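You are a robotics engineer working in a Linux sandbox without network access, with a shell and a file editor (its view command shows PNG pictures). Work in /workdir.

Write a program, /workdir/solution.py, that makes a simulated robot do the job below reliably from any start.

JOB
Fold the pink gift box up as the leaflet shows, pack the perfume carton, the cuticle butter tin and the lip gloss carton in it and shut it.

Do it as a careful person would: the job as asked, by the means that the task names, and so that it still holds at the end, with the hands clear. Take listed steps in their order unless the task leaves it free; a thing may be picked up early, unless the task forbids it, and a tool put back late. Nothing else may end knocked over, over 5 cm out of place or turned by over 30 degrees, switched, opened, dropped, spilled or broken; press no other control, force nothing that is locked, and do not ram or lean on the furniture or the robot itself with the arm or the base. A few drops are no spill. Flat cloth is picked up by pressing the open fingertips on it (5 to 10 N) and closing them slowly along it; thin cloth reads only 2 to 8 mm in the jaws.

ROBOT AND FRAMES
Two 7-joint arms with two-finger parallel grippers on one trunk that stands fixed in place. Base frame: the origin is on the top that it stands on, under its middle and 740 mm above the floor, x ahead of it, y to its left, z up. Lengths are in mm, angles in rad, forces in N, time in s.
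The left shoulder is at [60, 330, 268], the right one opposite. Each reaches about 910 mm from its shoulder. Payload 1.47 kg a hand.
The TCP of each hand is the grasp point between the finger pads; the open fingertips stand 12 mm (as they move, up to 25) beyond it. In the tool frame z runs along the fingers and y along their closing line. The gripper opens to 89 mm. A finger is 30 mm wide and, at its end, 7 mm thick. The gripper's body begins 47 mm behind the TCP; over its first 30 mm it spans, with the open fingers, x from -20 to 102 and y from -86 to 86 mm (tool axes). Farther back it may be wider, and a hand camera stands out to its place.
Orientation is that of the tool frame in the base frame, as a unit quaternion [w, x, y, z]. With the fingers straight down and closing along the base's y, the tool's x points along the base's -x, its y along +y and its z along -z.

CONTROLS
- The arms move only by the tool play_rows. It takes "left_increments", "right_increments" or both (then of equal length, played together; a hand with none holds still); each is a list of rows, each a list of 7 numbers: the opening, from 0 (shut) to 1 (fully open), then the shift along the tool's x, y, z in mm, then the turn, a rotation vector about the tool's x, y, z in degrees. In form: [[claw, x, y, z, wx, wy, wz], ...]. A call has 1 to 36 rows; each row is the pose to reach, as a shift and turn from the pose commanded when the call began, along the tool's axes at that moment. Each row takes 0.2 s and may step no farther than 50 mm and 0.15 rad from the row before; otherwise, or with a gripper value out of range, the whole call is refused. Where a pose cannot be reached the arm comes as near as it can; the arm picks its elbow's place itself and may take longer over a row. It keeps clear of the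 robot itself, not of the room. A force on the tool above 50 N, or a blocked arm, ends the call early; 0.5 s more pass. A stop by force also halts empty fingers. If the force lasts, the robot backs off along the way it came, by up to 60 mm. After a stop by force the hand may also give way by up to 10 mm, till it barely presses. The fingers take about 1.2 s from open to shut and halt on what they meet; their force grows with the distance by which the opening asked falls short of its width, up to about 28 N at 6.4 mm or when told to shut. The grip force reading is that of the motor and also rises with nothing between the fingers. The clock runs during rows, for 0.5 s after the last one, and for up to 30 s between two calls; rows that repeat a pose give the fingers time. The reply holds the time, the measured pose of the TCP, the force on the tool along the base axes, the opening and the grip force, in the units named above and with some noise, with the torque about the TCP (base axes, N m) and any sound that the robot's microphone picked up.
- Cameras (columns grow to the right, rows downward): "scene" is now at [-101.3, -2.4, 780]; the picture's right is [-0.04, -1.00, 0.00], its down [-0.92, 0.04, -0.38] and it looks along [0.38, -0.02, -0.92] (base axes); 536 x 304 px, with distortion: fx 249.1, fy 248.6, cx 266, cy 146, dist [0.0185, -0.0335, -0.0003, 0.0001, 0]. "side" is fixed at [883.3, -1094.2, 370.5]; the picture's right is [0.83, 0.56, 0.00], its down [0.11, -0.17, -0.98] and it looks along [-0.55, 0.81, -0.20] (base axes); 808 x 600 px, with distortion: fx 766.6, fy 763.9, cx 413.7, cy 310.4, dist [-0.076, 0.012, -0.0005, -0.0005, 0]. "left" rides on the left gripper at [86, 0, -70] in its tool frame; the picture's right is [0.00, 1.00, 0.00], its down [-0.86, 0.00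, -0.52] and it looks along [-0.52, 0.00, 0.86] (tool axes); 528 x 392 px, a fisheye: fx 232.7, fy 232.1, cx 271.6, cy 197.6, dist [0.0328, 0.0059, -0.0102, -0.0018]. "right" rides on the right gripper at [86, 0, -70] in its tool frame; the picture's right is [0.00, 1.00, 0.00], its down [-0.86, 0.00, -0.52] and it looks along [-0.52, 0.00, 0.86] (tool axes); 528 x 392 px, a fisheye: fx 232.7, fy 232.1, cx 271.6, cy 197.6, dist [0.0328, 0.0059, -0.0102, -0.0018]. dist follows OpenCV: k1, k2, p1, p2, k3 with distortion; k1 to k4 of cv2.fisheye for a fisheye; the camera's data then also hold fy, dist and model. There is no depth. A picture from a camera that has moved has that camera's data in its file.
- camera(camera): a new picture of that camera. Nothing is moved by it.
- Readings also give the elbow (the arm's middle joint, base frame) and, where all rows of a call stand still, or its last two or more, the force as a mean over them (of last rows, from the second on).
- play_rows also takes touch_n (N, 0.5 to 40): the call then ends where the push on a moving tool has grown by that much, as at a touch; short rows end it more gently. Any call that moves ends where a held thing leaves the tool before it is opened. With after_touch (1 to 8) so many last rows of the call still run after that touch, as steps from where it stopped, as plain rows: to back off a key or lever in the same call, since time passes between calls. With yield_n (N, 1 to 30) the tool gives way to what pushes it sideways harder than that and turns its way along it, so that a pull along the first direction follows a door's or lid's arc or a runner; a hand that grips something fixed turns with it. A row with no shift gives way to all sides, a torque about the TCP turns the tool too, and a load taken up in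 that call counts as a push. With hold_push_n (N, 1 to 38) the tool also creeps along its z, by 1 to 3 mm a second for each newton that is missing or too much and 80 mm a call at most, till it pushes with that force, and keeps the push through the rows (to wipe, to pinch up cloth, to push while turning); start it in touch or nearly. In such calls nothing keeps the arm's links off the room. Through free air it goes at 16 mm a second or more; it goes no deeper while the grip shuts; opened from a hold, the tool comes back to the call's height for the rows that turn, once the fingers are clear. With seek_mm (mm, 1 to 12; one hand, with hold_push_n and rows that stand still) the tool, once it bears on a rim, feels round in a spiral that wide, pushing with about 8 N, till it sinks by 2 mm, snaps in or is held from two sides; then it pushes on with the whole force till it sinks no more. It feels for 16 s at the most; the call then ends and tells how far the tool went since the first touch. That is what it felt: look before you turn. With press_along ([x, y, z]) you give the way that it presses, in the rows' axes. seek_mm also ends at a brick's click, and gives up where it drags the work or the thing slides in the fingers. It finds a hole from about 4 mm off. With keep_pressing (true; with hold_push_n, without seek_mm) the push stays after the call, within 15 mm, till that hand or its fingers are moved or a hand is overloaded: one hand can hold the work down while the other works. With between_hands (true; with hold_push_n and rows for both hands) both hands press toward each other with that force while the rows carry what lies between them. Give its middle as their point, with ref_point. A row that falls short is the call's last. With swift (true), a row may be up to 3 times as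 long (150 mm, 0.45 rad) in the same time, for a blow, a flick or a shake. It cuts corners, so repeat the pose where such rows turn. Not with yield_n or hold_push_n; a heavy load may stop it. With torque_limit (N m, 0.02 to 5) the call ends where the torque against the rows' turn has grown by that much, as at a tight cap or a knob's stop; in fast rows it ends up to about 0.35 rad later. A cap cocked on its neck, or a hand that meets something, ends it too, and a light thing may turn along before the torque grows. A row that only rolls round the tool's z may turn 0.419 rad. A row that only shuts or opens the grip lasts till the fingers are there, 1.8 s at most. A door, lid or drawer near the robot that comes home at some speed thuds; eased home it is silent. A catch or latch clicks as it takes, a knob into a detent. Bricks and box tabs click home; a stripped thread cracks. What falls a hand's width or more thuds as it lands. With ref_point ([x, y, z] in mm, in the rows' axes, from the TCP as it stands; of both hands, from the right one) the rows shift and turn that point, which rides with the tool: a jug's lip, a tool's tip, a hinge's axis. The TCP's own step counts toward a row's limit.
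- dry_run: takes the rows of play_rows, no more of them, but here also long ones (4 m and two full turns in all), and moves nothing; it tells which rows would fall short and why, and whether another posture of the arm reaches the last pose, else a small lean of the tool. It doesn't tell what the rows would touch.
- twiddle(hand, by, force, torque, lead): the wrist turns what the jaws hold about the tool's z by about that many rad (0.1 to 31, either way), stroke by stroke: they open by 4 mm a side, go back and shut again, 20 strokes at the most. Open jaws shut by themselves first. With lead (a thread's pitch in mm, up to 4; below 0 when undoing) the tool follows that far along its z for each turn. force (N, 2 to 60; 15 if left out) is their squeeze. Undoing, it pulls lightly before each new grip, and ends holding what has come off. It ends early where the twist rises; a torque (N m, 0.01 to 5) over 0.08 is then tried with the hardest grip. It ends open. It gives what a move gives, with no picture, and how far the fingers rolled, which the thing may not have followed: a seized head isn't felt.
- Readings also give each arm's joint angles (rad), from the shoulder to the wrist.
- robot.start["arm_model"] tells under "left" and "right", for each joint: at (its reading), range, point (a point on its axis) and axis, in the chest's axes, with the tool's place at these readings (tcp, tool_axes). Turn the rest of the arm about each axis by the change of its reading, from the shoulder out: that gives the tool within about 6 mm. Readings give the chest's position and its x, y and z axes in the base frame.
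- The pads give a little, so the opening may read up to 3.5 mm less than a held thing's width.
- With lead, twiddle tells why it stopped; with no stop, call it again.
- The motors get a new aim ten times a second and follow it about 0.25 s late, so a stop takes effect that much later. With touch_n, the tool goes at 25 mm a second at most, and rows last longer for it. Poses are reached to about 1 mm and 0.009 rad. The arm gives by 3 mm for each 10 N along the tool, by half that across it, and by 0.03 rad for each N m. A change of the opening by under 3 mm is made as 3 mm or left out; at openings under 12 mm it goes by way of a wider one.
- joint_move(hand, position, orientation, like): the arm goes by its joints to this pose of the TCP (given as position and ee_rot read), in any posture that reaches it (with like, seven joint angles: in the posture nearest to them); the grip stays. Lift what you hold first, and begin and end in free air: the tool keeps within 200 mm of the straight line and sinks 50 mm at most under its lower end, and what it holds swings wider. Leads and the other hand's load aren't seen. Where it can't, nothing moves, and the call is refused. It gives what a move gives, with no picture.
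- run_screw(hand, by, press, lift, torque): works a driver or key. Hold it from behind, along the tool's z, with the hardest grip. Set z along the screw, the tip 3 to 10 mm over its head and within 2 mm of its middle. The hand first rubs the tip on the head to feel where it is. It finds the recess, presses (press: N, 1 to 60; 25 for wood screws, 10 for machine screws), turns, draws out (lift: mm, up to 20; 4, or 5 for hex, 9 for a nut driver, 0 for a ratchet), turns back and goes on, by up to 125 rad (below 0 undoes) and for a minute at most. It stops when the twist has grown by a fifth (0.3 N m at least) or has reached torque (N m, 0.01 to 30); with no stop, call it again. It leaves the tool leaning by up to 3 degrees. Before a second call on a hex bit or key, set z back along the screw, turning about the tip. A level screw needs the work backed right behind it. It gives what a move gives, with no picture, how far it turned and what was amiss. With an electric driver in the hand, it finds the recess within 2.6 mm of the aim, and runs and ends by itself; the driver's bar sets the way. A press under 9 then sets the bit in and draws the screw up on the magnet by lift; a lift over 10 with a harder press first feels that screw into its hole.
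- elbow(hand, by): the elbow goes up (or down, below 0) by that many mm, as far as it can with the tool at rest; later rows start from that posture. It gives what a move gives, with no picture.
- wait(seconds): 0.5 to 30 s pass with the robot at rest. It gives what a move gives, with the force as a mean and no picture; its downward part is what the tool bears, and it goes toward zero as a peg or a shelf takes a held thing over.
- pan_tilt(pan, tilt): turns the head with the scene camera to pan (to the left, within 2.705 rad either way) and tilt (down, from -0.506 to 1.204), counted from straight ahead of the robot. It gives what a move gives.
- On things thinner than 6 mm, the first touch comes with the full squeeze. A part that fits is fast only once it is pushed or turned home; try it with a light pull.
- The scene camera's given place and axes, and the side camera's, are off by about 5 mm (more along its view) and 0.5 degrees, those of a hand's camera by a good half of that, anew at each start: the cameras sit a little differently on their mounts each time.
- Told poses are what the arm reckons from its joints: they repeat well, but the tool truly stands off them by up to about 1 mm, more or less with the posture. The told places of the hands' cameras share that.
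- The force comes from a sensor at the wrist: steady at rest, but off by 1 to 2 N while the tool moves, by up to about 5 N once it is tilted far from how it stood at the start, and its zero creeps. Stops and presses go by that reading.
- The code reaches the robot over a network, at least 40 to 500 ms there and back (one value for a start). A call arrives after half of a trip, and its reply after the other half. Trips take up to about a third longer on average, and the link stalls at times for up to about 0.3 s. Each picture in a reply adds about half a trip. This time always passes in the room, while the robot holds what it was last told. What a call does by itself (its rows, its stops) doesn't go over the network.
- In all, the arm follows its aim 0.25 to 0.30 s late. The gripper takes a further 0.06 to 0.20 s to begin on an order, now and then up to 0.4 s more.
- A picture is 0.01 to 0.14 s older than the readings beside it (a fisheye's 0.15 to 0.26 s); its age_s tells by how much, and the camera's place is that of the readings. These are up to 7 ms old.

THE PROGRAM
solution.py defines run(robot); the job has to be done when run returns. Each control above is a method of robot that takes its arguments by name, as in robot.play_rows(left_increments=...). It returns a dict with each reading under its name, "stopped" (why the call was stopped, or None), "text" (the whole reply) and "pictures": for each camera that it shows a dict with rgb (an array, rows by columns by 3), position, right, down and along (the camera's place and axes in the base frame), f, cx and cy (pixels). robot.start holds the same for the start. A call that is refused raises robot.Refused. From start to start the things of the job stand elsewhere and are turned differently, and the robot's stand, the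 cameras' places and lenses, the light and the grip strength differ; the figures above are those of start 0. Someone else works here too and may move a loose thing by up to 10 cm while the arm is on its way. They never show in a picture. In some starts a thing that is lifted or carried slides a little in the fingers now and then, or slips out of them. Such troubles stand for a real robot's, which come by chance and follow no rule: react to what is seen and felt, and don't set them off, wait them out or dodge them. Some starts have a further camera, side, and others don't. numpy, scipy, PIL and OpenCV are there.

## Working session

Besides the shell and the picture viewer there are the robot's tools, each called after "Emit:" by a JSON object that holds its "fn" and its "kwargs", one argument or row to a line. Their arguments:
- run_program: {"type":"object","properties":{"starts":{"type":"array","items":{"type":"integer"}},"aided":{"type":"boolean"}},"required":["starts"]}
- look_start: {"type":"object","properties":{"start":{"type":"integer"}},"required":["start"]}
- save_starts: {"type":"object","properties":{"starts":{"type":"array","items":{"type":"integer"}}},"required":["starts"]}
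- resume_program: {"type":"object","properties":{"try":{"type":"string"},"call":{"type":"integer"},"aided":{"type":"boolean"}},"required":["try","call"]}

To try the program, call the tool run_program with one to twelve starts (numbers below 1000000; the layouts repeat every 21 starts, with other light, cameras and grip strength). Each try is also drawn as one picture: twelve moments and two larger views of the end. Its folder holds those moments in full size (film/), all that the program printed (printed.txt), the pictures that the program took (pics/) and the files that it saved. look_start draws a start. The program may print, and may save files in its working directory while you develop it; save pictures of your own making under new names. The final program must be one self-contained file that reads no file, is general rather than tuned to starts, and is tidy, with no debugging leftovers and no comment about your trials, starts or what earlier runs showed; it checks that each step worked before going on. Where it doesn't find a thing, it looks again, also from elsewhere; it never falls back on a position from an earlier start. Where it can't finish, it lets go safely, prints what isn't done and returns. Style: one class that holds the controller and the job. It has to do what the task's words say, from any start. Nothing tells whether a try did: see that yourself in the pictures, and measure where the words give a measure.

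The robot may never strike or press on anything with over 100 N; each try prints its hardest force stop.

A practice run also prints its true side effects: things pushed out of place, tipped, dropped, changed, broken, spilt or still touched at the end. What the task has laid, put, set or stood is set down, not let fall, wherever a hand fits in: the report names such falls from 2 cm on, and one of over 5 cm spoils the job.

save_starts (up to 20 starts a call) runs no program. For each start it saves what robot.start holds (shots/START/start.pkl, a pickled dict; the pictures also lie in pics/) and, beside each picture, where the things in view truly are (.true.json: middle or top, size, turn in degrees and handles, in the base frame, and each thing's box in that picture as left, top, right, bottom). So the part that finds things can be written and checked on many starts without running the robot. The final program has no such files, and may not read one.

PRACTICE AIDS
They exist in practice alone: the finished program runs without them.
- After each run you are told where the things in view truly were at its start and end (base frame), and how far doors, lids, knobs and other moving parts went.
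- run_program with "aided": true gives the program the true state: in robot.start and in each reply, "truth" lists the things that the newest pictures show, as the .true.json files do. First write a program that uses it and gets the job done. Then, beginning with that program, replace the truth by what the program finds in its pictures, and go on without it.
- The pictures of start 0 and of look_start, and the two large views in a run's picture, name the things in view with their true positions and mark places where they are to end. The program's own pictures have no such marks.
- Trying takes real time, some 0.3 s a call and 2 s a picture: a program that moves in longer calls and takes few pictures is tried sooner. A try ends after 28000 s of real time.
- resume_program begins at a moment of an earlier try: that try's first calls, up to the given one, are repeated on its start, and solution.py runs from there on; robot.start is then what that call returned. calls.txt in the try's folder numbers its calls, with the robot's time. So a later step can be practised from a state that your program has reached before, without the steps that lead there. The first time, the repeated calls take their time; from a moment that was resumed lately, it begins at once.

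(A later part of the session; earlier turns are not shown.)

```bash
cd /workdir && cat src/a_base.py src/c_plan.py
```

```text
"""Folds the pink gift box, packs the three presents and shuts the lid.

Box frame: u runs along the floor's long side, v from the front wall to the lid, z up. Lengths are in mm and
angles in degrees. Every step is a set of hand poses in that frame; a planner picks the hands and the place on
the table where the step can be done, and the box is looked at before and after it.
"""
import contextlib
import functools
import itertools
import re
from collections import namedtuple

import cv2
import numpy as np
from scipy.linalg import block_diag
from scipy.ndimage import grey_erosion, map_coordinates
from scipy.spatial.transform import Rotation

Pose = namedtuple('Pose', 'p R o')  # TCP position, tool axes, opening
Solid = namedtuple('Solid', 'thickness points outs plates')
Fit = namedtuple('Fit', 'state mounts covariance share latest count')  # shares of the outline in sight that were found

X, Y, Z = np.eye(3)
HANDS = ('left', 'right')
CAMERAS = (*HANDS, 'scene')
OTHER = {'left': 'right', 'right': 'left'}
SHOULDER = {'left': np.array([60., 330, 268]), 'right': np.array([60., -330, 268])}
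UPPER_ARM, FOREARM, WRIST_BACK, WRIST_ASIDE = 297.7, 351.2, 247., 76.
OPEN = 88.7
CARD = 3.
LEAFLET = (420., 152., 265.)  # width, depth and height of the leaning board
TABLE, TRAY = (1220., 810.), (240., 130.)
EDGE_NOISE, MODEL_NOISE = 1.3, 1.2  # how far a seen edge may be off, in pixels, and a reckoned one, in mm

# The presents: their size, how far down from the top their colour shows, and the way into the box. Each station of
# that way has the present's u and v, its height over the floor, its tilt toward the box's middle and its twist.
Present = namedtuple('Present', 'length width height shown way')
PRESENTS = {
    'perfume carton': Present(70, 36, 18, 1, ((-24, 0, 80, 8, 0), (-26, 2, 14, 12, 0), (-30, 6, 4, 14, 0), (-52, 10, 3, 15, 0))),
    'cuticle butter tin': Present(47, 47, 17, 7, ((17, 6, 80, 3, 0), (18, 14, 14, 3, 0), (18, 16, 4, 3, 0), (3, 22, 3, 0, 0))),
    'lip gloss carton': Present(95, 20, 17, 17, ((14, -4, 80, 4, 45), (14, -4, 29, 4, 45), (36, 0, 29, 10, 0), (54, 0, 26, 14, 0),
                                                 (54, 2, 4, 14, 0), (55, 9, 3, 14, 0))),
}

# Spots where open fingertips press on the flat blank to drag it, and to twist it (on small panels, which turn
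# easily), and the share of the fingertips' way and turn that the blank follows.
DRAG_SPOTS = np.array([(0, 0, 0), (0, 85, 0), (0, 160, 0)], float)
TWIST_SPOTS = np.array([(u, v, 0) for u in (114, -114) for v in (130, 42, -42)], float)
DRAG_SHARE, TWIST_SHARE = .65, .34

# Places (x, y, yaw) of the box that the planner tries, and the cost from which it takes them all to be equally bad.
STEPS, LATTICE, CEILING = np.array([20., 20, 15]), (36, 51), 12.
PLACES = np.indices((*LATTICE, 24)).reshape(3, -1).T * STEPS + [-60, -500, 0]

# Balls (x, y, z, radius) round the camera post, and round the room that an arm takes up over its own foot.
POST = np.array([(0, 0, 25, 52), (60, 0, 100, 32), (0, 0, 100, 40), (-85, 0, 100, 40)]
                + [(15 - .23 * z, 0, z, 30) for z in range(160, 800, 55)], float)
COLUMN = {hand: np.array([(*SHOULDER[hand][:2], z, 62 if z < 200 else 100) for z in range(30, 600, 70)])
          for hand in HANDS}


def _panels():
    """Panels of the blank, parents first: name -> (parent, point on the crease, way out from it, outline)."""
    def span(u, v0, v1):
        return [(-u, v0), (u, v0), (u, v1), (-u, v1)]
    panels = {
        'floor': (None, (0, 0), (0, 0), span(93.3, -54, 54)),
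        'front': ('floor', (0, -54), (0, -1), span(90, -117, -54)),
        'back': ('floor', (0, 54), (0, 1), span(90, 54, 117)),
        'lid': ('back', (0, 117), (0, 1), span(82, 117, 221.4)),
        'tuck': ('lid', (0, 221.4), (0, 1), span(82, 221.4, 278)),
    }
    ear = [(90, 57), (139, 57), (139, 98), (120, 113), (90, 113)]
    sides = {
        'front ear': ('front', 90, [(u, -v) for u, v in ear]),
        'back ear': ('back', 90, ear),
        'outer': ('floor', 93.3, [(93.3, -54), (156.3, -54), (156.3, 54), (93.3, 54)]),
        'top': ('outer', 156.3, [(156.3, -51), (163.3, -51), (163.3, 51), (156.3, 51)]),
        'inner': ('top', 163.3, [(163.3, -51), (225, -48), (225, 48), (163.3, 51)]),
        'wing': ('lid', 82, [(82, 120), (103, 128), (124, 148), (139, 175), (139, 198), (82, 217)]),
    }
    for side in (1, -1):
        for name, (parent, crease, outline) in sides.items():
            parent = (parent, side) if parent in sides else parent
            panels[name, side] = (parent, (side * crease, 0), (side, 0), [(side * u, v) for u, v in outline])
    return panels


PANELS = _panels()
CREASES = list(PANELS)[1:]


class Failed(Exception):
    """The job cannot go on."""


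class Blocked(Exception):
    """A move did not get where it was meant to."""


def unit(v):
    v = np.asarray(v, float)
    return v / np.maximum(np.linalg.norm(v, axis=-1, keepdims=True), 1e-9)


def dot(a, b):
    return np.sum(a * b, axis=-1)


def wrap(angle):
    return (angle + 180) % 360 - 180


def heading(v):
    return np.degrees(np.arctan2(v[..., 1], v[..., 0]))


def cos(angle):
    return np.cos(np.radians(angle))


def sin(angle):
    return np.sin(np.radians(angle))


def turn(axis, angle):
    """Matrix that turns about an axis, for one angle or for many."""
    skew, angle = np.cross(np.eye(3), unit(axis)), np.asarray(angle)[..., None, None]
    return np.eye(3) + sin(angle) * skew + (1 - cos(angle)) * skew @ skew


def shortfall(value, wanted, scale):
    """Cost that grows as a clearance falls below what is wanted."""
    return (np.maximum(np.subtract(wanted, value), 0) / scale) ** 2


def risk(gap, wanted):
    """Cost of a gap: slight where it is ample, and steep below what is wanted."""
    return shortfall(gap, wanted, wanted / 2) + shortfall(gap, 3 * wanted, 3 * wanted)


def nearness(places, others, distance, angle):
    """For each place, about how many of the others lie within a distance and an angle of it."""
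    apart = places[:, None] - np.reshape(others, (-1, 3))
    return np.exp(-np.sum((apart[..., :2] / distance) ** 2, -1) - (wrap(apart[..., 2]) / angle) ** 2).sum(1)


def aim(camera, lean=(0, 0)):
    """Axes of a tool that points down with its camera toward `camera`, its rear end leaning toward u and v."""
    z = -unit([np.tan(np.radians(lean[0])), np.tan(np.radians(lean[1])), 1])
    x = np.array([camera[0], camera[1], 0.])
    x = unit(x - z * (x @ z))
    return np.column_stack([x, np.cross(z, x), z])


def reach(opening):
    """How far the fingertips stand beyond the TCP."""
    return np.sqrt(55 ** 2 - (opening / 2 - 8.9) ** 2) - 29.7


def tip_at(point, R, opening=0., x=0., y=0.):
    """Pose that brings the spot (x, y) of the fingertips' plane to `point`."""
    return Pose(np.asarray(point, float) - R @ [x, y, reach(opening)], R, opening)


def shifted(pose, by):
    return pose._replace(p=pose.p + by)


def backed(pose, distance):
    """A pose drawn back along its fingers."""
    return shifted(pose, -pose.R[..., 2] * distance)


def placed(pose, place):
    """A pose of the box frame in the base frame, for one place (x, y, yaw) of the box or for many."""
    place = np.asarray(place, float)
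    B = turn(Z, place[..., 2])
    return Pose(B @ pose.p + place * [1, 1, 0], B @ pose.R, pose.o)


def spread(points, place):
    """Points of the box frame in the base frame, for one place of the box or for many."""
    place = np.asarray(place, float)
    return points @ np.swapaxes(turn(Z, place[..., 2]), -1, -2) + (place * [1, 1, 0])[..., None, :]


def slid(places, spot, shift, twist):
    """Places of the box after it has been shifted, and twisted about one of its spots."""
    twisted = places + Z * twist
    return twisted + shift + (spread(spot[None], places) - spread(spot[None], twisted))[..., 0, :]


def panel_frames(folds):
    """Turn and shift that take each panel from the flat blank to its place at these crease angles."""
    frames = {None: (np.eye(3), np.zeros(3))}
    for name, (parent, crease, out, _) in PANELS.items():
        R, t = frames[parent]
        angle = folds.get(name, 0)
        if angle:
            hinge, fold = np.array([*crease, CARD / 2]), turn(np.cross([*out, 0], Z), angle)
            R, t = R @ fold, t + R @ (hinge - fold @ hinge)
        frames[name] = (R, t)
    return frames


def box_points(folds):
    """Corners, edge middles and middles of all panels."""
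    points = []
    for name, (R, t) in panel_frames(folds).items():
        if name:
            corners = np.array([(u, v, CARD / 2) for u, v in PANELS[name][3]])
            points.append(np.vstack([corners, (corners + np.roll(corners, 1, 0)) / 2, corners.mean(0)]) @ R.T + t)
    points = np.vstack(points)
    return points[np.unique(np.round(points / 18), axis=0, return_index=True)[1]]


    # ---- Planning

    @staticmethod
    def posture(hand, pose):
        """Balls (x, y, z, radius) round an arm with its elbow up, the wrist's roll, and how strained it is."""
        p, R, shoulder = pose.p, pose.R, SHOULDER[hand]
        along = R[..., 2]
        hub = p - along * WRIST_BACK
        level = unit(np.cross(along, np.cross(Z, hub - shoulder)))
        aside = level
        for _ in range(8):
            wrist = hub - aside * WRIST_ASIDE
            distance = np.linalg.norm(wrist - shoulder, axis=-1, keepdims=True)
            line = (wrist - shoulder) / distance
            left = unit(np.cross(Z, line))
            ahead = np.clip((distance ** 2 + UPPER_ARM ** 2 - FOREARM ** 2) / (2 * distance), -UPPER_ARM, UPPER_ARM)
            elbow = shoulder + line * ahead + np.cross(line, left) * np.sqrt(UPPER_ARM ** 2 - ahead ** 2)
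            fore = unit(wrist - elbow)
            bend = fore - along * dot(fore, along)[..., None]
            aside = unit(aside + unit(bend + .12 * level) * np.sign(dot(bend, level) + .12)[..., None])
        pivot, upper = np.cross(aside, along), unit(elbow - shoulder)
        roll = np.degrees(np.arctan2(dot(np.cross(aside, R[..., 0]), -along), dot(aside, R[..., 0])))
        distance = distance[..., 0]
        strain = (shortfall(-distance, -600, 25) + shortfall(distance, 190, 20) + shortfall(-abs(roll), -140, 12)
                  + shortfall(dot(pivot, left), .6, .25) + shortfall(dot(bend, level), .3, .25)
                  + shortfall(np.linalg.norm((wrist - shoulder)[..., :2], axis=-1), 150, 25)
                  + shortfall(-abs(heading(line)), -135, 15))
        half = pose.o / 2
        tool = [(0, s * y, z, r) for s in (1, -1) for y, z, r in
                ((half + 4, 10, 16), (half + 6, -16, 19), (28 + .7 * half, -52, 25), (17, -82, 38), (17, -125, 40))]
        tool = np.array(tool + [(-42, 0, -101, 26), (92, 0, -82, 26), (55, 0, -125, 18),
                                (0, 0, -170, 44), (0, 0, -212, 45), (0, 0, -250, 45)], float)
        outside, inside = np.sign(shoulder[1]) * left, -np.sign(shoulder[1]) * pivot
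        forward = dot(elbow - shoulder, np.cross(left, Z))[..., None] - 52
        sway = np.maximum(.15 * forward, -.35 * forward)  # The elbow may be off its plane by so much.
        links = [(wrist, 46), ((wrist + hub) / 2, 44), (wrist + 60 * inside, 42), (wrist - 70 * fore + 55 * inside, 40)]
        links += [(elbow + fore * d, 48) for d in (80, 145, 210, 280)]
        links += [(elbow, 65), (elbow + (80 + sway) * outside, 45), (elbow + (65 + sway) * outside + 70 * fore, 45)]
        links += [(shoulder + upper * d, 55) for d in (110, 175, 240)]
        links += [(shoulder - 80 * outside, 50), (shoulder - 65 * outside + 80 * upper, 46)]
        links += [(0 * p + shoulder - Z * d, 58) for d in (0, 70, 140, 210)]
        centres = np.concatenate([p[..., None, :] + tool[:, :3] @ np.swapaxes(R, -1, -2),
                                  np.stack([centre for centre, _ in links], -2)], -2)
        radii = np.r_[tool[:, 3], [radius for _, radius in links]]
        return np.concatenate([centres, np.broadcast_to(radii[:, None], centres.shape[:-1] + (1,))], -1), roll, strain

    @staticmethod
    def gap(a, b):
        """Least distance between two sets of balls."""
        ca, cb = a[..., :3], b[..., :3]
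        squared = dot(ca, ca)[..., None] + dot(cb, cb)[..., None, :] - 2 * ca @ np.swapaxes(cb, -1, -2)
        return (np.sqrt(np.maximum(squared, 0)) - a[..., 3:] - b[..., None, :, 3]).min((-1, -2))

    @staticmethod
    def local(points, place):
        """Points of the base frame in the frame of a thing at (x, y, yaw)."""
        return (points - [place[0], place[1], 0]) @ turn(Z, place[2])

    def margins(self, points):
        """How far points are from the table's front edge, and from its other edges, where walls may stand."""
        q, (length, depth) = self.local(points, self.table), TABLE
        return q[..., 1] + depth / 2, np.minimum(length / 2 - abs(q[..., 0]), depth / 2 - q[..., 1])

    def off_leaflet(self, points):
        width, depth, height = LEAFLET
        q = self.local(points, self.leaflet)
        slope = unit([0, depth, height])
        up = np.clip(q @ slope, 0, np.hypot(depth, height))
        nearest = np.clip(q[..., :1], -width / 2, width / 2) * X + up[..., None] * slope
        under = (q @ np.cross(X, slope) < 0) & (q[..., 1] < depth + 60)
        return np.where(under, abs(q[..., 0]) - width / 2, np.linalg.norm(q - nearest, axis=-1))

    def off_tray(self, points):
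        beyond = abs(self.local(points, self.tray)) - [TRAY[0] / 2, TRAY[1] / 2, 24]
        return np.linalg.norm(np.maximum(beyond, 0), axis=-1) + np.minimum(beyond[..., :2].max(-1), 0) * (
            beyond[..., 2] < 0)

    def off_walls(self, balls):
        return (self.margins(balls[..., :-4, :3])[1] - balls[..., :-4, 3]).min(-1) - self.caution

    def arm_cost(self, hand, pose, tray=True, slack=0):
        """Cost of the strain on an arm and of its nearness to the room, and the balls round it.

        `slack` excuses so much nearness to the walls.
        """
        balls, _, strain = self.posture(hand, pose)
        centres, radii, room = balls[..., :-4, :3], balls[..., :-4, 3], self.off_walls(balls) + slack
        cost = (strain + shortfall(room, 55, 45) + shortfall(room, 14, 3)
                + risk((self.off_leaflet(centres) - radii)[..., :-3].min(-1) - self.caution, 30)
                + risk(self.gap(balls[..., :-4, :], POST), 25)
                + risk(self.gap(balls[..., :16, :], balls[..., -7:, :]), 25)
                + risk(self.gap(balls[..., :20, :], COLUMN[OTHER[hand]]), 30) + shortfall(pose.p[..., 0], 120, 110))
        if tray and self.tray is not None:
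            cost = cost + shortfall((self.off_tray(centres) - radii).min(-1), 15, 8)
        return cost, balls

    def box_cost(self, points, places):
        """Cost of having the box, with these points, at these places."""
        world, feet = spread(points, places), np.vstack([grid((-75, 75), (-40, 40)), points.mean(0) + Y * 20])
        standing = world[..., points[:, 2] > 8, :]
        cost = (shortfall(np.minimum(*self.margins(spread(feet, places))).min(-1), 22, 8)
                + shortfall(self.margins(world)[1].min(-1), 15, 10)
                + shortfall(self.off_leaflet(world).min(-1), 25, 12))
        if self.tray is not None:
            cost = cost + shortfall(self.off_tray(world).min(-1), 22, 10)
        if standing.size:
            balls = np.concatenate([standing, 0 * standing[..., :1]], -1)
            cost = cost + shortfall(self.gap(balls, np.vstack([POST[:7], COLUMN['left'][:3], COLUMN['right'][:3]])), 15, 15)
        return cost

    def card(self, radius, places=None):
        """Balls along all edges and creases of the box, where it is or at some other places."""
        if places is None:
            points = rim(BLANK, box_frames(self.box_state()))[::2]
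        else:
            points = spread(box_points(self.folds), places).reshape(-1, 3)
        return np.c_[points, np.full(len(points), radius)]

    @staticmethod
    def stack(poses):
        return Pose(np.array([pose.p for pose in poses]), np.array([pose.R for pose in poses]),
                    max(pose.o for pose in poses))

    def route(self, hand, target, other=None):
        """The safest of some ways that rise, swing round the arm's own axis and come down, and its cost.

        `other` is the pose of the other hand, if that counts as being in the way.
        """
        start, shoulder = self.goal[hand], SHOULDER[hand]
        ends = []
        for pose in (start, target):
            axis = np.cross(-Z, pose.R[:, 2])
            tilt = unit(axis) * np.arctan2(np.linalg.norm(axis), -pose.R[2, 2])
            bearing = heading(pose.p - shoulder)
            roll = wrap(heading(Rotation.from_rotvec(-tilt).apply(pose.R[:, 0])) - bearing)
            ends.append(np.array([np.linalg.norm((pose.p - shoulder)[:2]), bearing, roll, *tilt]))
        joint = np.degrees(self.reading[hand + '_joint angles'][6]) * (1 if hand == 'left' else -1)
        ends[0][2] += 360 * round((joint - ends[0][2]) / 360)
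        ends[1][2] += 360 * round((self.posture(hand, target)[1] - ends[1][2]) / 360)
        card = self.card(30 if self.picked else 5)
        other = other and self.posture(OTHER[hand], other)[0]
        spare = [self.off_walls(self.posture(hand, pose)[0]) for pose in (start, target)]
        best = (None, np.inf)
        for height, radius in itertools.product((0, 140, 220, 290, 360), (None, 220, 300, 420)):
            low, high = max(start.p[2], height), max(target.p[2], height)
            swing = []
            for part in np.linspace(0, 1, 11):
                out, bearing, roll, *tilt = ends[0] + (ends[1] - ends[0]) * part
                out += (radius - out) * min(1, 4 * part, 4 - 4 * part) if radius else 0
                swing.append(Pose(shoulder * [1, 1, 0] + [out * cos(bearing), out * sin(bearing), low + (high - low) * part],
                                  Rotation.from_rotvec(tilt).as_matrix() @ aim((cos(bearing + roll), sin(bearing + roll))),
                                  target.o if part or hand in self.busy else start.o))
            way = [start, swing[0]._replace(p=(start.p + swing[0].p) / 2), *swing,
                   target._replace(p=(target.p + swing[-1].p) / 2), target]
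            poses = self.stack(way)
            allowed = np.minimum(*(room + .08 * np.linalg.norm(poses.p - end.p, axis=1) for room, end in zip(spare, (start, target))))
            cost, balls = self.arm_cost(hand, poses, slack=np.maximum(14 - allowed, 0))
            cost[3:-3] += shortfall((balls[3:-3, :16, 2] - balls[3:-3, :16, 3]).min(-1), 45, 10)
            cost[3:-3] += shortfall(self.gap(balls[3:-3, :-4], card), 25, 10)
            if self.picked:
                cost += shortfall(self.margins(poses.p)[0], 50, 40)
            if other is not None:
                cost = cost + risk(self.gap(balls, other) - 20, 25)
            cost = np.maximum(cost - np.maximum(*(cost[k] * np.linspace(1 + k, -k, len(cost)) for k in (0, -1))), 0)
            cost = cost.max() + cost.mean() + height / 4000 + .05 * bool(radius)
            if cost < best[1]:
                best = (way[1:], cost)
        return best

    def stand_aside(self, hand, other, shun=None):
        """Park a hand where it is clear of the room, of the box, of some other balls and of a spot to `shun`."""
        spots = [Pose(SHOULDER[hand] * [1, 1, 0] + [out * cos(bearing), out * sin(bearing), z],
                      aim((cos(bearing), sin(bearing))), self.goal[hand].o)
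                 for bearing in range(-105, 106, 15) for out in (280, 350, 420, 490, 560) for z in (220, 290, 360, 430)]
        spots.append(self.goal[hand])
        cost, balls = self.arm_cost(hand, self.stack(spots))
        cost[-1] = 0
        gaps = np.array([(self.gap(arm, other), self.gap(arm, card)) for card in [self.card(0)] for arm in balls])
        cost = (2 * cost + shortfall(gaps, (90, 110), (35, 60)).sum(1)
                + np.linalg.norm(self.stack(spots).p - self.goal[hand].p, axis=-1) / 2000)
        if shun is not None:
            cost = cost + shortfall(np.linalg.norm(self.stack(spots).p - shun, axis=-1), 250, 100)
        routes = [(*self.route(hand, spots[k], self.measured(OTHER[hand])), cost[k]) for k in np.argsort(cost[:-1])[:6]]
        route, danger, there = min(routes, key=lambda route: route[1] + route[2])
        if danger < 6 and danger + there + .3 < cost[-1]:
            self.fly(hand, route, danger)

    def rate(self, ways, shapes, places, limit=np.inf):
        """Cost of a step with the box at each of these places, up to a limit, and the way and hand that work best.

        A way has the poses of the hand that works and of the one that holds (or None), in the box frame. `shapes`
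        are crease angles that the box goes through.
        """
        if len(places) > 4000:
            parts = [self.rate(ways, shapes, part, limit) for part in np.array_split(places, 2)]
            return np.r_[parts[0][0], parts[1][0]], parts[0][1] + parts[1][1]
        base = self.box_cost(np.vstack([box_points({**self.folds, **shape}) for shape in ({}, *shapes)]), places)
        base += 3 * nearness(places, self.shunned, 45, 20)
        options = list(itertools.product(ways, HANDS))
        costs, choices = np.full(len(places), float(limit)), np.zeros(len(places), int)
        for number, (way, hand) in enumerate(options):
            cost, work = base + way.get('extra', {}).get(hand, 0), way['work']
            jobs = [(OTHER[hand], pose) for pose in (backed(way['hold'], 75), way['hold'])] if way.get('hold') else []
            jobs += [(hand, work[k]) for k in sorted(set(np.linspace(0, len(work) - 1, 6).round().astype(int)))]
            jobs += [(hand, backed(work[0], 30)), (hand, backed(work[-1], 60))]
            low = [tip for _, pose in jobs for tip in [pose.p + pose.R[:, 2] * reach(pose.o)] if tip[2] < 7]
            if low:
                cost += shortfall(np.minimum(*self.margins(spread(np.array(low), places))).min(-1), 15, 8)
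            alive, worst, holder = np.arange(len(places)), np.zeros(len(places)), None
            for mover, pose in jobs:
                live = (cost + worst)[alive] < costs[alive]
                alive, holder = alive[live], None if holder is None else holder[live]
                extra, balls = self.arm_cost(mover, placed(pose, places[alive]))
                if mover != hand:
                    holder = balls
                    cost[alive] += .6 * extra
                    continue
                if holder is not None:
                    extra += risk(np.minimum(self.gap(balls[:, 13:], holder), self.gap(balls, holder[:, 13:])) - 20, 20)
                worst[alive] = np.maximum(worst[alive], extra)
            alive = alive[(cost + worst)[alive] < costs[alive]]
            costs[alive], choices[alive] = (cost + worst)[alive], number
        return costs, [options[number] for number in choices]

    def stroke_cost(self, hand, poses):
        wound = abs(np.diff(self.posture(hand, poses)[1])).max() > 150
        return self.arm_cost(hand, poses)[0].max() + 50 * wound

    def dangers(self):
        """Cost of having the box, as it is now, at each of the planner's places."""
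        points = box_points(self.folds)
        return np.minimum(np.hstack([self.box_cost(points, part) for part in np.array_split(PLACES, 12)]), CEILING)

    def wall_grips(self):
        """The grips on the front wall, each with its hand, and what they cost with the box at each of the planner's places."""
        grips = [(hand, tip_at((u, -54, 34), aim(camera), 34.)) for hand in HANDS for u in (-45, 45) for camera in (X, -X)]
        costs = np.full((len(grips), len(PLACES)), 4 * CEILING, np.float32)
        for part in np.array_split(np.flatnonzero(np.minimum(*self.margins(PLACES * [1, 1, 0])) > 45), 12):
            for cost, (hand, grip) in zip(costs, grips):
                cost[part] = np.maximum(*(self.arm_cost(hand, placed(pose, PLACES[part]))[0] for pose in (grip, backed(grip, 50))))
        return grips, costs

    def carry_plan(self, ways, shapes):
        """Work out what a step costs from anywhere if the box is first slid along by its front wall, in one grip or several.

        Returns a function that gives the next slide, if the cost from there on is under a limit.
        """
        (grips, strains), dangers = self.wall_grips, self.dangers()
        arrived, free = np.full(len(PLACES), 2 * CEILING), (dangers < CEILING) & (strains.min(0) < CEILING)
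        arrived[free] = self.rate(ways, shapes, PLACES[free], 2 * CEILING)[0]
        toll = np.pad(((strains + dangers) / 6 + 50 * ~free).reshape(-1, *LATTICE, 24), [(0, 0), (1, 1), (1, 1), (0, 0)], constant_values=50)
        arrived = np.pad(arrived.reshape(*LATTICE, 24), [(1, 1), (1, 1), (0, 0)], constant_values=50)
        steps = np.indices((3, 3, 3)).reshape(3, -1).T - 1
        lengths = np.linalg.norm(steps * [.03, .03, .06], axis=1) + ~steps.any(1)
        ahead = arrived + 3 * toll
        for _ in range(70):
            stay = np.minimum(arrived, .8 + (ahead + 3 * toll).min(0)) + 3 * toll
            ahead = np.minimum(stay, toll + grey_erosion(ahead, structure=-lengths.reshape(1, 3, 3, 3), mode='wrap'))

        def next_slide(limit):
            cell = np.round((self.place - PLACES[0]) / STEPS).astype(int) + [1, 1, 0]
            cells = [cell + step for step in steps]
            options = [(ahead[(k, *cell % arrived.shape)] + self.stroke_cost(hand, placed(grip, np.array([self.place, near]))) / 2, k, n)
                       for k, (hand, grip) in enumerate(grips) for n, cell in enumerate(cells)
                       for near in [(cell - [1, 1, 0]) * STEPS + PLACES[0]]]
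            cost, k, n = min(options)
            path = [cells[n]]
            while ahead[(k, *path[-1] % arrived.shape)] < stay[(k, *path[-1] % arrived.shape)] - 1e-4 and len(path) < 70:
                path.append(path[-1] + steps[np.argmin(ahead[(k, *((path[-1] + steps) % arrived.shape).T)] + lengths)])
            path = np.vstack([self.place, (np.array(path) - [1, 1, 0]) * STEPS + PLACES[0]])
            path[1:-1] = (path[:-2] + path[1:-1] + path[2:]) / 3
            self.note('plan', 'carry', float(cost), path[-1])
            return functools.partial(self.carry, *grips[k], path) if cost < limit else None
        return next_slide

    def slide_plan(self, ways, shapes):
        """Work out what a step costs from anywhere if the flat blank is first dragged and twisted stroke by stroke.

        Returns a function that gives the next stroke, if the cost from there on is under a limit.
        """
        def read(table, places):
            table = table.reshape(*LATTICE, -1)
            at = (places - PLACES[0]) / STEPS
            return map_coordinates(np.dstack([table, table[..., :1]]), [at[..., 0], at[..., 1], at[..., 2] % table.shape[2]],
                                   order=1, cval=CEILING)

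        def efforts(places, spots, shift, twist, danger):
            stops = np.array([slid(places, spots[0], shift * part, twist * part) for part in (0, 1 / 3, 2 / 3, 1)])
            hold = [read(table, spread(spots, stops[[0, -1]])).max(0).min(-1) for table in holds]
            return stops[-1], .15 + danger(stops[1:]).max(0) * .6 + np.minimum(*hold) / 2
        points, floor, holds, visited = box_points(self.folds), PLACES[PLACES[:, 2] == 0], [], []
        for hand in HANDS:
            outward = turn(Z, heading(floor - SHOULDER[hand]) + np.array([[-50], [0], [50]])) @ aim(X)
            cost = self.arm_cost(hand, Pose(floor + 0 * outward[..., 0] + Z * 15, outward, OPEN))[0].mean(0)
            holds.append(np.minimum(cost + shortfall(np.minimum(*self.margins(floor)), 65, 15), CEILING))
        dangers = self.dangers()
        ahead, free = self.rate(ways, shapes, PLACES, 5)[0], dangers < CEILING
        ahead[ahead == 5] = CEILING
        strokes = [(DRAG_SPOTS, size * np.array([cos(a), sin(a), 0]), 0)
                   for size in (20, 55, 100) for a in np.arange(0, 360, 45 if size < 30 else 22.5)]
        strokes += [(spot[None], np.zeros(3), twist) for spot in TWIST_SPOTS for twist in (-45, -30, -15, 15, 30, 45)]
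        links = [efforts(PLACES[free], *stroke, functools.partial(read, dangers)) for stroke in strokes]
        for ends, cost in links * 7:
            ahead[free] = np.minimum(ahead[free], cost + read(ahead, ends))
        strokes += [(DRAG_SPOTS, shift, 0) for shift in grid(*[np.arange(-35, 36, 10)] * 2)]
        strokes += [(spot[None], np.zeros(3), twist) for spot in TWIST_SPOTS for twist in (-37, -22, -8, 8, 22, 37)]

        def next_stroke(limit):
            visited.append(self.place)
            ends, costs = map(np.array, zip(*(efforts(self.place, *stroke, functools.partial(self.box_cost, points))
                                              for stroke in strokes)))
            costs += np.minimum(read(ahead, ends), self.rate(ways, shapes, ends, CEILING)[0])
            costs += .4 * nearness(ends, visited, 22, 8)
            self.note('plan', 'slide', float(costs.min()), self.place)
            return functools.partial(self.drag, *strokes[costs.argmin()]) if costs.min() < limit else None
        return next_stroke
```

```bash
cd /workdir && cat aid.py && cat sm.py && python sm.py 072_start36
```

```text
import sys,pickle,time,traceback; sys.path.insert(0,'/workdir')
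from job import *
import job
np.set_printoptions(precision=1,suppress=True,linewidth=220)
NAMES={'front wall':'front','back wall':'back','lid':'lid','tuck flap':'tuck'}
for sn,s in (('right',1),('left',-1)):
    for a,b in (('front ear','front ear'),('back ear','back ear'),('outer wall','outer'),('wall top','top'),('inner wall','inner'),('lid wing','wing')): NAMES[sn+' '+a]=(b,s)
def short(k): return k if isinstance(k,str) else ''.join(w[0] for w in k[0].split())+'+-'[k[1]<0]
ENV={9:(((21,71,46.7),(1220,800)),(-74,60,41)),2:(((333,-170,-90),(1220,800)),(395.7,-145.3,-94))}
class Aided(Packer):
    """practice wrapper: logs the truth"""
    quiet=False
    def __init__(s,robot):
        s.t0=time.time(); s.full=open('full.txt','w'); pics=robot.start.setdefault('pictures',{})
        for h in HANDS:
            if h not in pics: pics[h]=pickle.load(open('/workdir/shots/0/start.pkl','rb'))['pictures'][h]
        super().__init__(robot); s.true={}; s.tf={}; s.fresh={}; s.log=[]; s.n=0; s.take(robot.start); s.sounds=[]; s.shown={}
    def take(s,rep):
        tr=rep.get('truth') or []
        if isinstance(tr,dict): tr=tr.get('things',[])
        s.fresh={}
        for t in tr:
            n=t['name'].replace('pink gift box ',''); s.true[n]=t
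            if n in NAMES: s.tf[NAMES[n]]=s.fresh[NAMES[n]]=t['now']
    def call(s,control,**a):
        s.n+=1; rep=super().call(control,**a); s.take(rep)
        s.log.append({k:v for k,v in rep.items() if k not in('pictures','truth','arm_model')})
        for l in rep['text'].split('\n'):
            if not l.startswith(('t:','left_','right_','chest','head','left joints allow','right joints allow','stops so far')) and 'as much as was asked' not in l and l.strip() and control!='camera' and l!='stopped: None': 'hardest' in l or s.say('  !',l[:150],loud='held thing' not in l and 'hardest' not in l and 'stopped in' not in l)
        return rep
    def tplace(s):
        b=s.true['pink gift box']; return np.array([*b['centre'][:2],b['yaw']],float)
    def tstate(s): return np.r_[s.tplace(),[s.tf.get(n,0) for n in CREASES]]
    def err(s,x,names=None):
        e=x-s.tstate(); b=s.local(np.r_[x[:2],0],s.tplace())
        return f'err u{b[0]:+.1f} v{b[1]:+.1f} y{wrap(e[2]):+.1f} '+' '.join(f'{short(n)}={t:.0f}{d:+.0f}' for k,(n,t,d) in enumerate(zip(CREASES,s.tstate()[3:],e[3:])) if abs(d)>2.5 or (names is not None and names[k]))
    def note(s,*a):
        if a[0]=='plan' and a[1]=='route' and a[3]<1.5: return
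        if a[0]=='plan':
            if a[1] not in ('slide',): s.say(*[round(x,1) if isinstance(x,float) else x for x in a[1:]],loud=a[1]=='route' and a[3]>4)
        elif a[0]=='survey': pickle.dump([{k:v for k,v in w.items() if k!='maps'} for w in a[2]],open('surveyviews.pkl','wb')); s.say('survey',np.array(a[1],float).round(2).tolist(),s.table,s.leaflet,s.tray,s.place)
        elif a[0]=='step': s.say('STEP',a[1],loud=False); s.save(f'./at{s.n:04d}.pkl')
        elif a[0]=='view': s.say(' view',a[1],'%.2f %.2f'%(a[2].share,a[2].latest),a[2].count,s.err(a[2].state),loud=False)
        elif a[0]=='sight':
            _,n,sc,fit,view=a; t=s.true.get(n); e=t and np.r_[fit.state[:2]-t['centre'][:2],wrap(2*(fit.state[2]-t['yaw']))/2*(n[0]!='c')]
            s.say(' sight',n[:4],view['name'],'%.2f %.2f'%(sc,fit.share),fit.count,e,t and s.local(np.array(t['centre']),s.tplace()),t and (round(wrap(t['yaw']-s.tplace()[2])),t['tilt']),loud=bool(t and sc>1.3 and fit.share>.45 and abs(e).max()>5))
        elif a[0]=='confirm': s.say(' confirm',a[1],'%.2f'%a[2].share,a[2].count,s.err(a[2].state),loud=a[2].share<.5)
        elif a[0]=='looked':
            _,views,exp,doubt,fit=a; e=fit.state-s.tstate(); s.say('look',len(views),'%.2f'%fit.share,s.tplace(),s.err(fit.state,doubt[3:]>4),loud=abs(e[:2]).max()>3 or abs(e[3:]).max()>8)
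            pickle.dump(dict(views=[{k:v for k,v in w.items() if k!='maps'} for w in views],expected=exp,doubt=doubt,truth=s.tstate(),mounts=s.mounts,mount_doubt=s.mount_doubt,n=s.n,table=s.table),open(f'look{s.n:04d}.pkl','wb'))
        else: s.say(*a,'|',' '.join(f'{short(k)}={v:.0f}' for k,v in s.fresh.items() if abs(v-s.shown.get(k,0))>.8),'|',*[f'{h[0]}{np.round(s.local(s.force(h)+[*s.place[:2],0],s.place))}' for h in HANDS],s.tplace(),loud=False); s.shown.update({k:v for k,v in s.fresh.items() if abs(v-s.shown.get(k,0))>.8})
    def say(s,*a,loud=True):
        print(f'#{s.n} [{time.time()-s.t0:.0f}/{time.process_time():.0f}]'+'*'*bool(loud),*a,file=s.full,flush=True)
        if not s.quiet or loud and s.quiet!=2: print(f'#{s.n}',*a)
    KEEP=('place','folds','table','leaflet','tray','goal','true','tf','n','mounts','mount_doubt','lenses','doubts','presents','hints','packing_sides','packed','busy','locked','clicks','caution','picked')
    def save(s,name): pickle.dump({k:getattr(s,k) for k in s.KEEP if hasattr(s,k)},open(name if '/' in name else f'/workdir/v/{name}.pkl','wb'))
    def restore(s,name):
        for k,v in pickle.load(open(name if '/' in name else f'/workdir/v/{name}.pkl','rb')).items(): setattr(s,k,v[0] if k=='table' and isinstance(v,tuple) else v)
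    def items(s): print('   items',*[f"{n[:4]} {s.local(np.array(s.true[n]['centre']),s.tplace())} yaw {wrap(s.true[n]['yaw']-s.tplace()[2]):.0f} tilt {s.true[n]['tilt']}" for n in PRESENTS if n in s.true])
def main(cls):
    def deco(f):
        def run(robot):
            d=cls(robot)
            try: f(d)
            except (Blocked,Failed) as e: print('BLOCKED',d.n,e,[np.round(d.reading[h+'_joint angles'],2).tolist() for h in HANDS]); print(''.join(traceback.format_exc().split('\n')[3:12:2])[:600])
            pickle.dump(d.log,open('log.pkl','wb'))
        return run
    return deco
def regoal(d):
    d.goal={h:d.measured(h)._replace(o=d.measured(h).o) for h in HANDS}

def whole(d):
    """the whole job; the program's own prints go to the log"""
    import builtins
    d.quiet=2; job.print=lambda *a: d.say('PRINT',*a)
    try: d.work()
    except Exception: d.say('CRASH',traceback.format_exc()[-700:].replace('\n',' | ')); builtins.print('CRASH')
    d.save(f'./at{d.n:04d}.pkl')
"""sm.py RUN [from to]: compact story of a run"""
import sys,re
a,b=(int(sys.argv[2]),int(sys.argv[3])) if len(sys.argv)>3 else (0,99999)
out=[]; last=None
for l in open(f'/workdir/runs/{sys.argv[1]}/full.txt'):
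    m=re.match(r'#(\d+) \[(\d+)/(\d+)\](\*?) (.*)',l.rstrip())
    if not m: continue
    n,t,c,loud,x=m.groups(); n=int(n); last=(n,t,c)
    if not a<=n<=b: continue
    if x.startswith('STEP'): out.append(f'\n#{n} {x[5:]}:')
    elif x.startswith('PRINT'): out.append(f'<{n} '+re.sub(r'Trying again to [^:]*: |; the commanded pose.*','',x[6:])[:110]+'>')
    elif x.startswith('CRASH'): out.append(x[-400:])
    elif x.startswith('drag'): out.append('t' if not x.endswith(' 0') else 'd')
    elif x.startswith('carry'): out.append('c')
    elif re.match(r'[\d.]+ (left|right) \[',x): s=x.split(); out.append(s[0]+s[1][0])
    elif 'heard' in x or 'leant' in x: out.append(x.strip()[2:40])
s=' '.join(out); s=re.sub(r'(?:[\d.]+[lr] ([dt]) )',r'\1',s)
print(sys.argv[1],'calls/wall/cpu',last,s)
072_start36 calls/wall/cpu (614, '1933', '236') 
#34 fold the front wall up: ttt1.1l 
#94 bend the tuck flap: 208.1r c 0.1r 
#127 fold the back wall up: 4.1r c 0.0r 
#163 turn a front ear in: 37.3r c 0.0l 
#202 turn a back ear in: 171.9r c 0.0l 
#247 turn a front ear in: 1.0r c 0.1r 
#290 turn a back ear in: 0.7r 
#315 bend a side flap: 0.1r 
#344 roll a side wall in: 1384.9r c 0.0r heard: click, click 
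#400 tip the lid back: 4.4l c 0.1r 
#436 bend a side flap: 4.1l c 0.1l 
#479 roll a side wall in: 2.8l c 0.3l heard: click, click 
#547 pack the perfume carton: 1.2l c <557 there is no free way for the left hand> 
#568 pack the perfume carton: 4.4l c 1.4l c <590 there is no free way for the left hand> <611 Stopped: the box cannot be made out. Not done: pack the presents, shut the box.>
```

```bash
cd /workdir && cat lg.sh; W=190 sh lg.sh runs/072_start36 127 346 | grep -v " view\| confirm" | cut -c1-200; head -5 runs/072_start36/calls.txt; tail -3 runs/072_start36/calls.txt
```

```text
# lg.sh RUNDIR [from] [to]
awk -F'[# ]' -v a=${2:-0} -v b=${3:-99999} '$2>=a && $2<=b' $1/full.txt | grep -v " view \| confirm\|route\|square left\|square right" | sed 's/\[[0-9]*\/[0-9]*\]//; s/\. \+/ /g; s/\.\]/]/g; s/\[ \+/[/g; s/\(\.[0-9]\)[0-9]\+/\1/g' | cut -c1-${W:-150}
#127  look 2 0.8 [199 -110 -165] err u-0.7 v-1.4 y+0.0 tuck=25-1
#127  STEP fold the back wall up
#127  4.1 right [199.3 -108.4  195 ] (-1, 0, 155)
#127  carry 0.0 [200 -100 210]
#141  look 1 0.8 [199 -100 -150] err u-0.3 v-0.8 y-0.2 
#141  0.0 right [198.9 -99.2 209.8] (-1, 0, 155)
#150  up | t-=-1 tuck=34 i-=1 lid=11 back=98 | l[2 1 22] r[-0 1 1] [199 -100 -150]
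#153  over | lid=14 be-=-3 back=138 tuck=26 | l[2 -0 22] r[-2 0 6] [199 -100 -150]
#163  look 2 0.9 [199 -99 -150] err u-1.8 v-0.7 y-0.3 back=82+1 lid=1-2 tuck=26+1 be+=-1-0 w+=0-1 be-=-1-1 w-=0+2
#163  STEP turn a front ear in
#163  37.3 right [200.2 -97.5 209.7] None
#163  carry 0.4 [260 -160 90]
#178  look 1 0.8 [260 -159 90] err u+1.4 v-0.1 y-0.8 back=76+4
#178  0.0 left [260.1 -157.6   89.2] None
#187  ear | fe+=138 front=90 back=75 | l[-0 1 -0] r[-0 -2 0] [261 -159 89]
#202  look 4 0.8 [260 -159 89] err u+1.0 v-0.0 y+0.2 front=83+1 fe+=83+2
#202  STEP turn a back ear in
#202  171.9 right [260.1 -158 89.2] None
#202  carry 0.3 [260 -380 60]
#217  look 1 0.8 [261 -381 60] err u+2.5 v+0.9 y+0.0 
#217  0.0 left [261.5 -378.4   60 ] None
#228  ear | be+=135 front=90 back=78 | l[0 -1 1] r[-0 0 0] [260 -382 61]
#247  look 3 0.8 [260 -381 60] err u+0.5 v-0.1 y+0.2 back=72+0 be+=77-0 w+=0+4
#247  STEP turn a front ear in
#247  1.0 right [260.3 -380.6   60.2] None
#247  carry 0.1 [260 -340 75]
#261  look 1 0.8 [260 -339 75] err u+1.3 v+0.4 y-0.0 w+=0+4
#261  0.1 right [259.9 -337.6   75 ] None
#272  ear | fe-=139 front=90 | l[1 -1 -0] r[-1 0 -0] [260 -338 75]
#290  look 3 0.8 [260 -338 75] err u+1.9 v+1.0 y-0.2 front=83+1 w+=0+4 fe-=83-1
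#290  STEP turn a back ear in
#290  0.7 right [259.5 -335.9   74.8] None
#300  ear | be-=141 front=90 back=78 | l[0 1 -0] r[-0 -1 0] [259 -337 74]
#315  look 3 0.8 [259 -337 75] err u+2.0 v-0.4 y-0.2 back=73-1 w+=0+4 be-=80+0 w-=0+0
#315  STEP bend a side flap
#315  0.1 right [259.9 -335.2   74.8] None
#344  look 3 0.9 [260 -336 75] err u+1.5 v+0.3 y-0.3 w+=0+3 i-=26-2
#344  STEP roll a side wall in
#344  1384.9 right [260.1 -334.5   74.7] None
#344  carry 0.3 [260 -180 90]
1 2.8 s pan_tilt
2 3.0 s camera
3 5.0 s pan_tilt
4 5.2 s camera
5 7.2 s pan_tilt
612 1665.7 s play_rows
613 1673.6 s play_rows
614 1674.7 s play_rows
```

```bash
cd /workdir && W=220 sh lg.sh runs/072_start36 344 614 | grep -v " view" | cut -c1-220
```

```text
#344  look 3 0.9 [260 -336 75] err u+1.5 v+0.3 y-0.3 w+=0+3 i-=26-2
#344  STEP roll a side wall in
#344  1384.9 right [260.1 -334.5   74.7] None
#344  carry 0.3 [260 -180 90]
#358  look 1 0.8 [260 -181 90] err u+2.6 v+0.0 y-0.4 w+=0+4
#358  0.0 right [260 -178.4   89.6] None
#368  square 5.4 [3.6  -2.7 -18.7] | fe+=90 be+=90 front=92 back=92 | l[5 4 27] r[0 -1 0] [260 -181 90]
#370  raised | fe+=91 be+=91 t-=16 i-=52 o-=90 fe-=90 be-=90 front=91 | l[3 3 26] r[-3 1 6] [260 -181 90]
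#371  ridge [-85.1 -11.7  73.8] | t-=39 i-=50 o-=90 | l[3 2 26] r[1 -0 11] [261 -181 90]
#372  ridge [-83.1 -11.6  68.9] | t-=70 i-=40 | l[3 2 26] r[-1 -4 10] [261 -181 90]
#373  ridge [-79.9 -10 63.5] | t-=85 i-=45 | l[3 2 26] r[2 -3 8] [261 -181 90]
#374  ridge [-78.5  -9.1  60.5] | t-=91 o-=88 | l[3 3 26] r[2 -0 5] [261 -181 90]
#376  off | i-=29 t-=53 back=90 | l[3 2 26] r[0 -1 0] [261 -181 90]
#379  rolled | i-=92 o-=89 t-=77 | l[3 2 26] r[0 3 14] [261 -181 90]
#380  shut 9.6 | i-=110 o-=90 t-=70 | l[3 2 26] r[-14 -1 11] [261 -181 90]
#383  centred 9.6 [-93.3 -11.8  14.9] |  | l[2 2 25] r[3 -1 0] [261 -182 90]
#384  open | i-=104 t-=75 | l[3 1 27] r[0 -1 -0] [261 -182 90]
#386  above |  | l[3 2 27] r[-0 -1 0] [261 -182 90]
#388 *   ! heard: click, click
#388  pressed | t-=95 i-=86 o-=90 | l[2 1 27] r[7 -2 28] [261 -182 90]
#391    ! stopped in row 3 (left hand): the held thing left the tool; the commanded pose is now the measured one
#400  look 3 0.8 [260 -180 89] err u-0.5 v-0.4 y+0.2 lid=0-0 fe+=83+2 be+=77-1 w+=0+3
#400  STEP tip the lid back
#400  4.4 left [260.4 -180.5   89.2] None
#400  carry 0.2 [260 -100 75]
#411  look 1 0.8 [261 -100 75] err u-0.0 v-0.9 y-0.4 w+=0+4
#411  0.1 right [261.8 -100.3   74.6] None
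#420  lid | tuck=16 lid=-35 back=85 | l[-2 1 2] r[0 -2 0] [262 -99 74]
#436  look 2 0.7 [262 -100 74] err u-0.7 v+1.8 y-0.0 lid=-18-3 tuck=20+4
#436  STEP bend a side flap
#436  4.1 left [260.1 -100.2   74 ] None
#436  carry 0.2 [280 -180 90]
#451  look 1 0.9 [280 -179 90] err u+0.0 v-0.5 y-0.4 lid=-18-3 tuck=20+4
#451  0.1 left [280.5 -179 89.6] None
#479  look 3 0.8 [281 -179 90] err u+2.8 v+0.1 y-0.7 lid=-18-4 i+=25-1
#479  STEP roll a side wall in
#479  2.8 left [280.9 -176.2   89.3] None
#479  carry 0.4 [260 -120 75]
#494  look 1 0.9 [260 -122 75] err u-0.5 v+0.4 y-0.4 lid=-18-4
#494  0.3 left [259.5 -122.4   74.6] None
#505  raised | t+=18 i+=44 o+=90 fe+=90 be+=90 | l[3 2 6] r[-2 -0 1] [259 -122 75]
#506  ridge [84.4 -10.7  74.8] | t+=32 i+=46 | l[1 2 10] r[-2 -1 0] [259 -122 75]
#507  ridge [82.1 -10.5  70.7] | t+=64 i+=36 | l[-1 -0 9] r[-2 -1 0] [259 -122 75]
#508  ridge [80.1 -10.2  65 ] | t+=94 i+=31 o+=88 | l[-2 -1 6] r[-1 -1 1] [259 -122 75]
#509  ridge [78.5 -9.2 62.3] | t+=95 i+=34 | l[-2 0 5] r[1 -1 0] [259 -122 75]
#511  off | i+=26 t+=56 o+=49 | l[-1 0 -0] r[0 -0 0] [259 -122 75]
#514  rolled | i+=103 o+=90 t+=71 | l[-0 0 7] r[2 -1 0] [260 -121 75]
#515  shut 9.2 | i+=108 t+=72 | l[2 1 6] r[-1 -1 1] [259 -122 75]
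#517  centred 9.2 [90.8 -10.8  12.8] |  | l[1 1 1] r[-1 -1 1] [260 -122 75]
#518  open | i+=101 t+=78 | l[-1 0 -0] r[0 -1 0] [260 -122 75]
#520  above |  | l[-1 0 -0] r[0 -1 0] [260 -122 75]
#521 *   ! heard: click, click
#522  pressed | t+=95 i+=85 | l[-4 -1 25] r[1 -1 0] [260 -122 75]
#541  look 4 0.8 [260 -122 75] err u+0.2 v-0.7 y-0.7 lid=-17-2 t+=95-3 fe-=90-5 be-=90-4
#547   sight perf right 1.5 0.9 42 [0.8  1 -0.6] [261.8 224.4  13 ] (15, 0)
#547   sight cuti right 1.7 0.7 32 [0.6 1 0 ] [281.6 146.9  13 ] (15, 0)
#547   sight lip  right 1.0 0.4 26 [0.8 24.7  0.9] [243.7 292 13 ] (15, 0)
#547  STEP pack the perfume carton
#547  1.2 left [260.7 -122 74.3] (30, 1, {'left': np.float64(1.1), 'right': np.float64(2.1)})
#547  carry 1.2 [240 -100 60]
#552 *  sight perf left 1.5 0.7 42 [-0.2 -9.9 -0.7] [261.8 224.4  13 ] (15, 0)
#556  grip 37.2 [0 0 2] |  | l[-0 0 -0] r[1 -1 0] [260 -122 75]
#557 * PRINT Trying again to pack the perfume carton: there is no free way for the left hand
#562  down [238.2 220.1  38.2] 37.2 |  | l[-0 0 -1] r[1 -1 0] [260 -122 75]
#567  look 1 0.8 [260 -122 75] err u+0.6 v-0.9 y-0.6 t+=95-3 fe-=90-5 be-=90-4
#568   sight perf left 1.4 0.8 42 [-0 -0.1 -0.5] [261.8 224.4  13 ] (14, 0)
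#568   sight cuti left 1.6 0.6 32 [0.5 -0.9 -0 ] [281.6 146.9  13 ] (15, 0)
#568   sight lip  left 1.6 0.9 46 [-0.2  0.9 -0.6] [243.7 292 13 ] (15, 0)
#568  STEP pack the perfume carton
#568  4.4 left [261 -121.7   74.4] (30, 1, {'left': np.float64(1.3), 'right': np.float64(2.4)})
#568  carry 1.5 [220 -60 105]
#583  look 1 0.8 [220 -60 105] err u-0.7 v-1.3 y-0.6 t+=95-3 fe-=90-5 be-=90-4
#583  1.4 left [221.4 -60.3 104.4] (30, 1, {'left': np.float64(1.3), 'right': np.float64(2.4)})
#583  carry 1.4 [220 -40 120]
#585   sight perf left 1.5 0.6 12 [0.4 -3.3 -0.4] [280.7  91.2  13 ] (-10, 0)
#589  grip 37.2 [0 0 2] | lid=-17 tuck=22 | l[-0 1 -0] r[0 -1 0] [220 -79 100]
#590 * PRINT Trying again to pack the perfume carton: there is no free way for the left hand
#611 * PRINT Stopped: the box cannot be made out Not done: pack the presents, shut the box.
```

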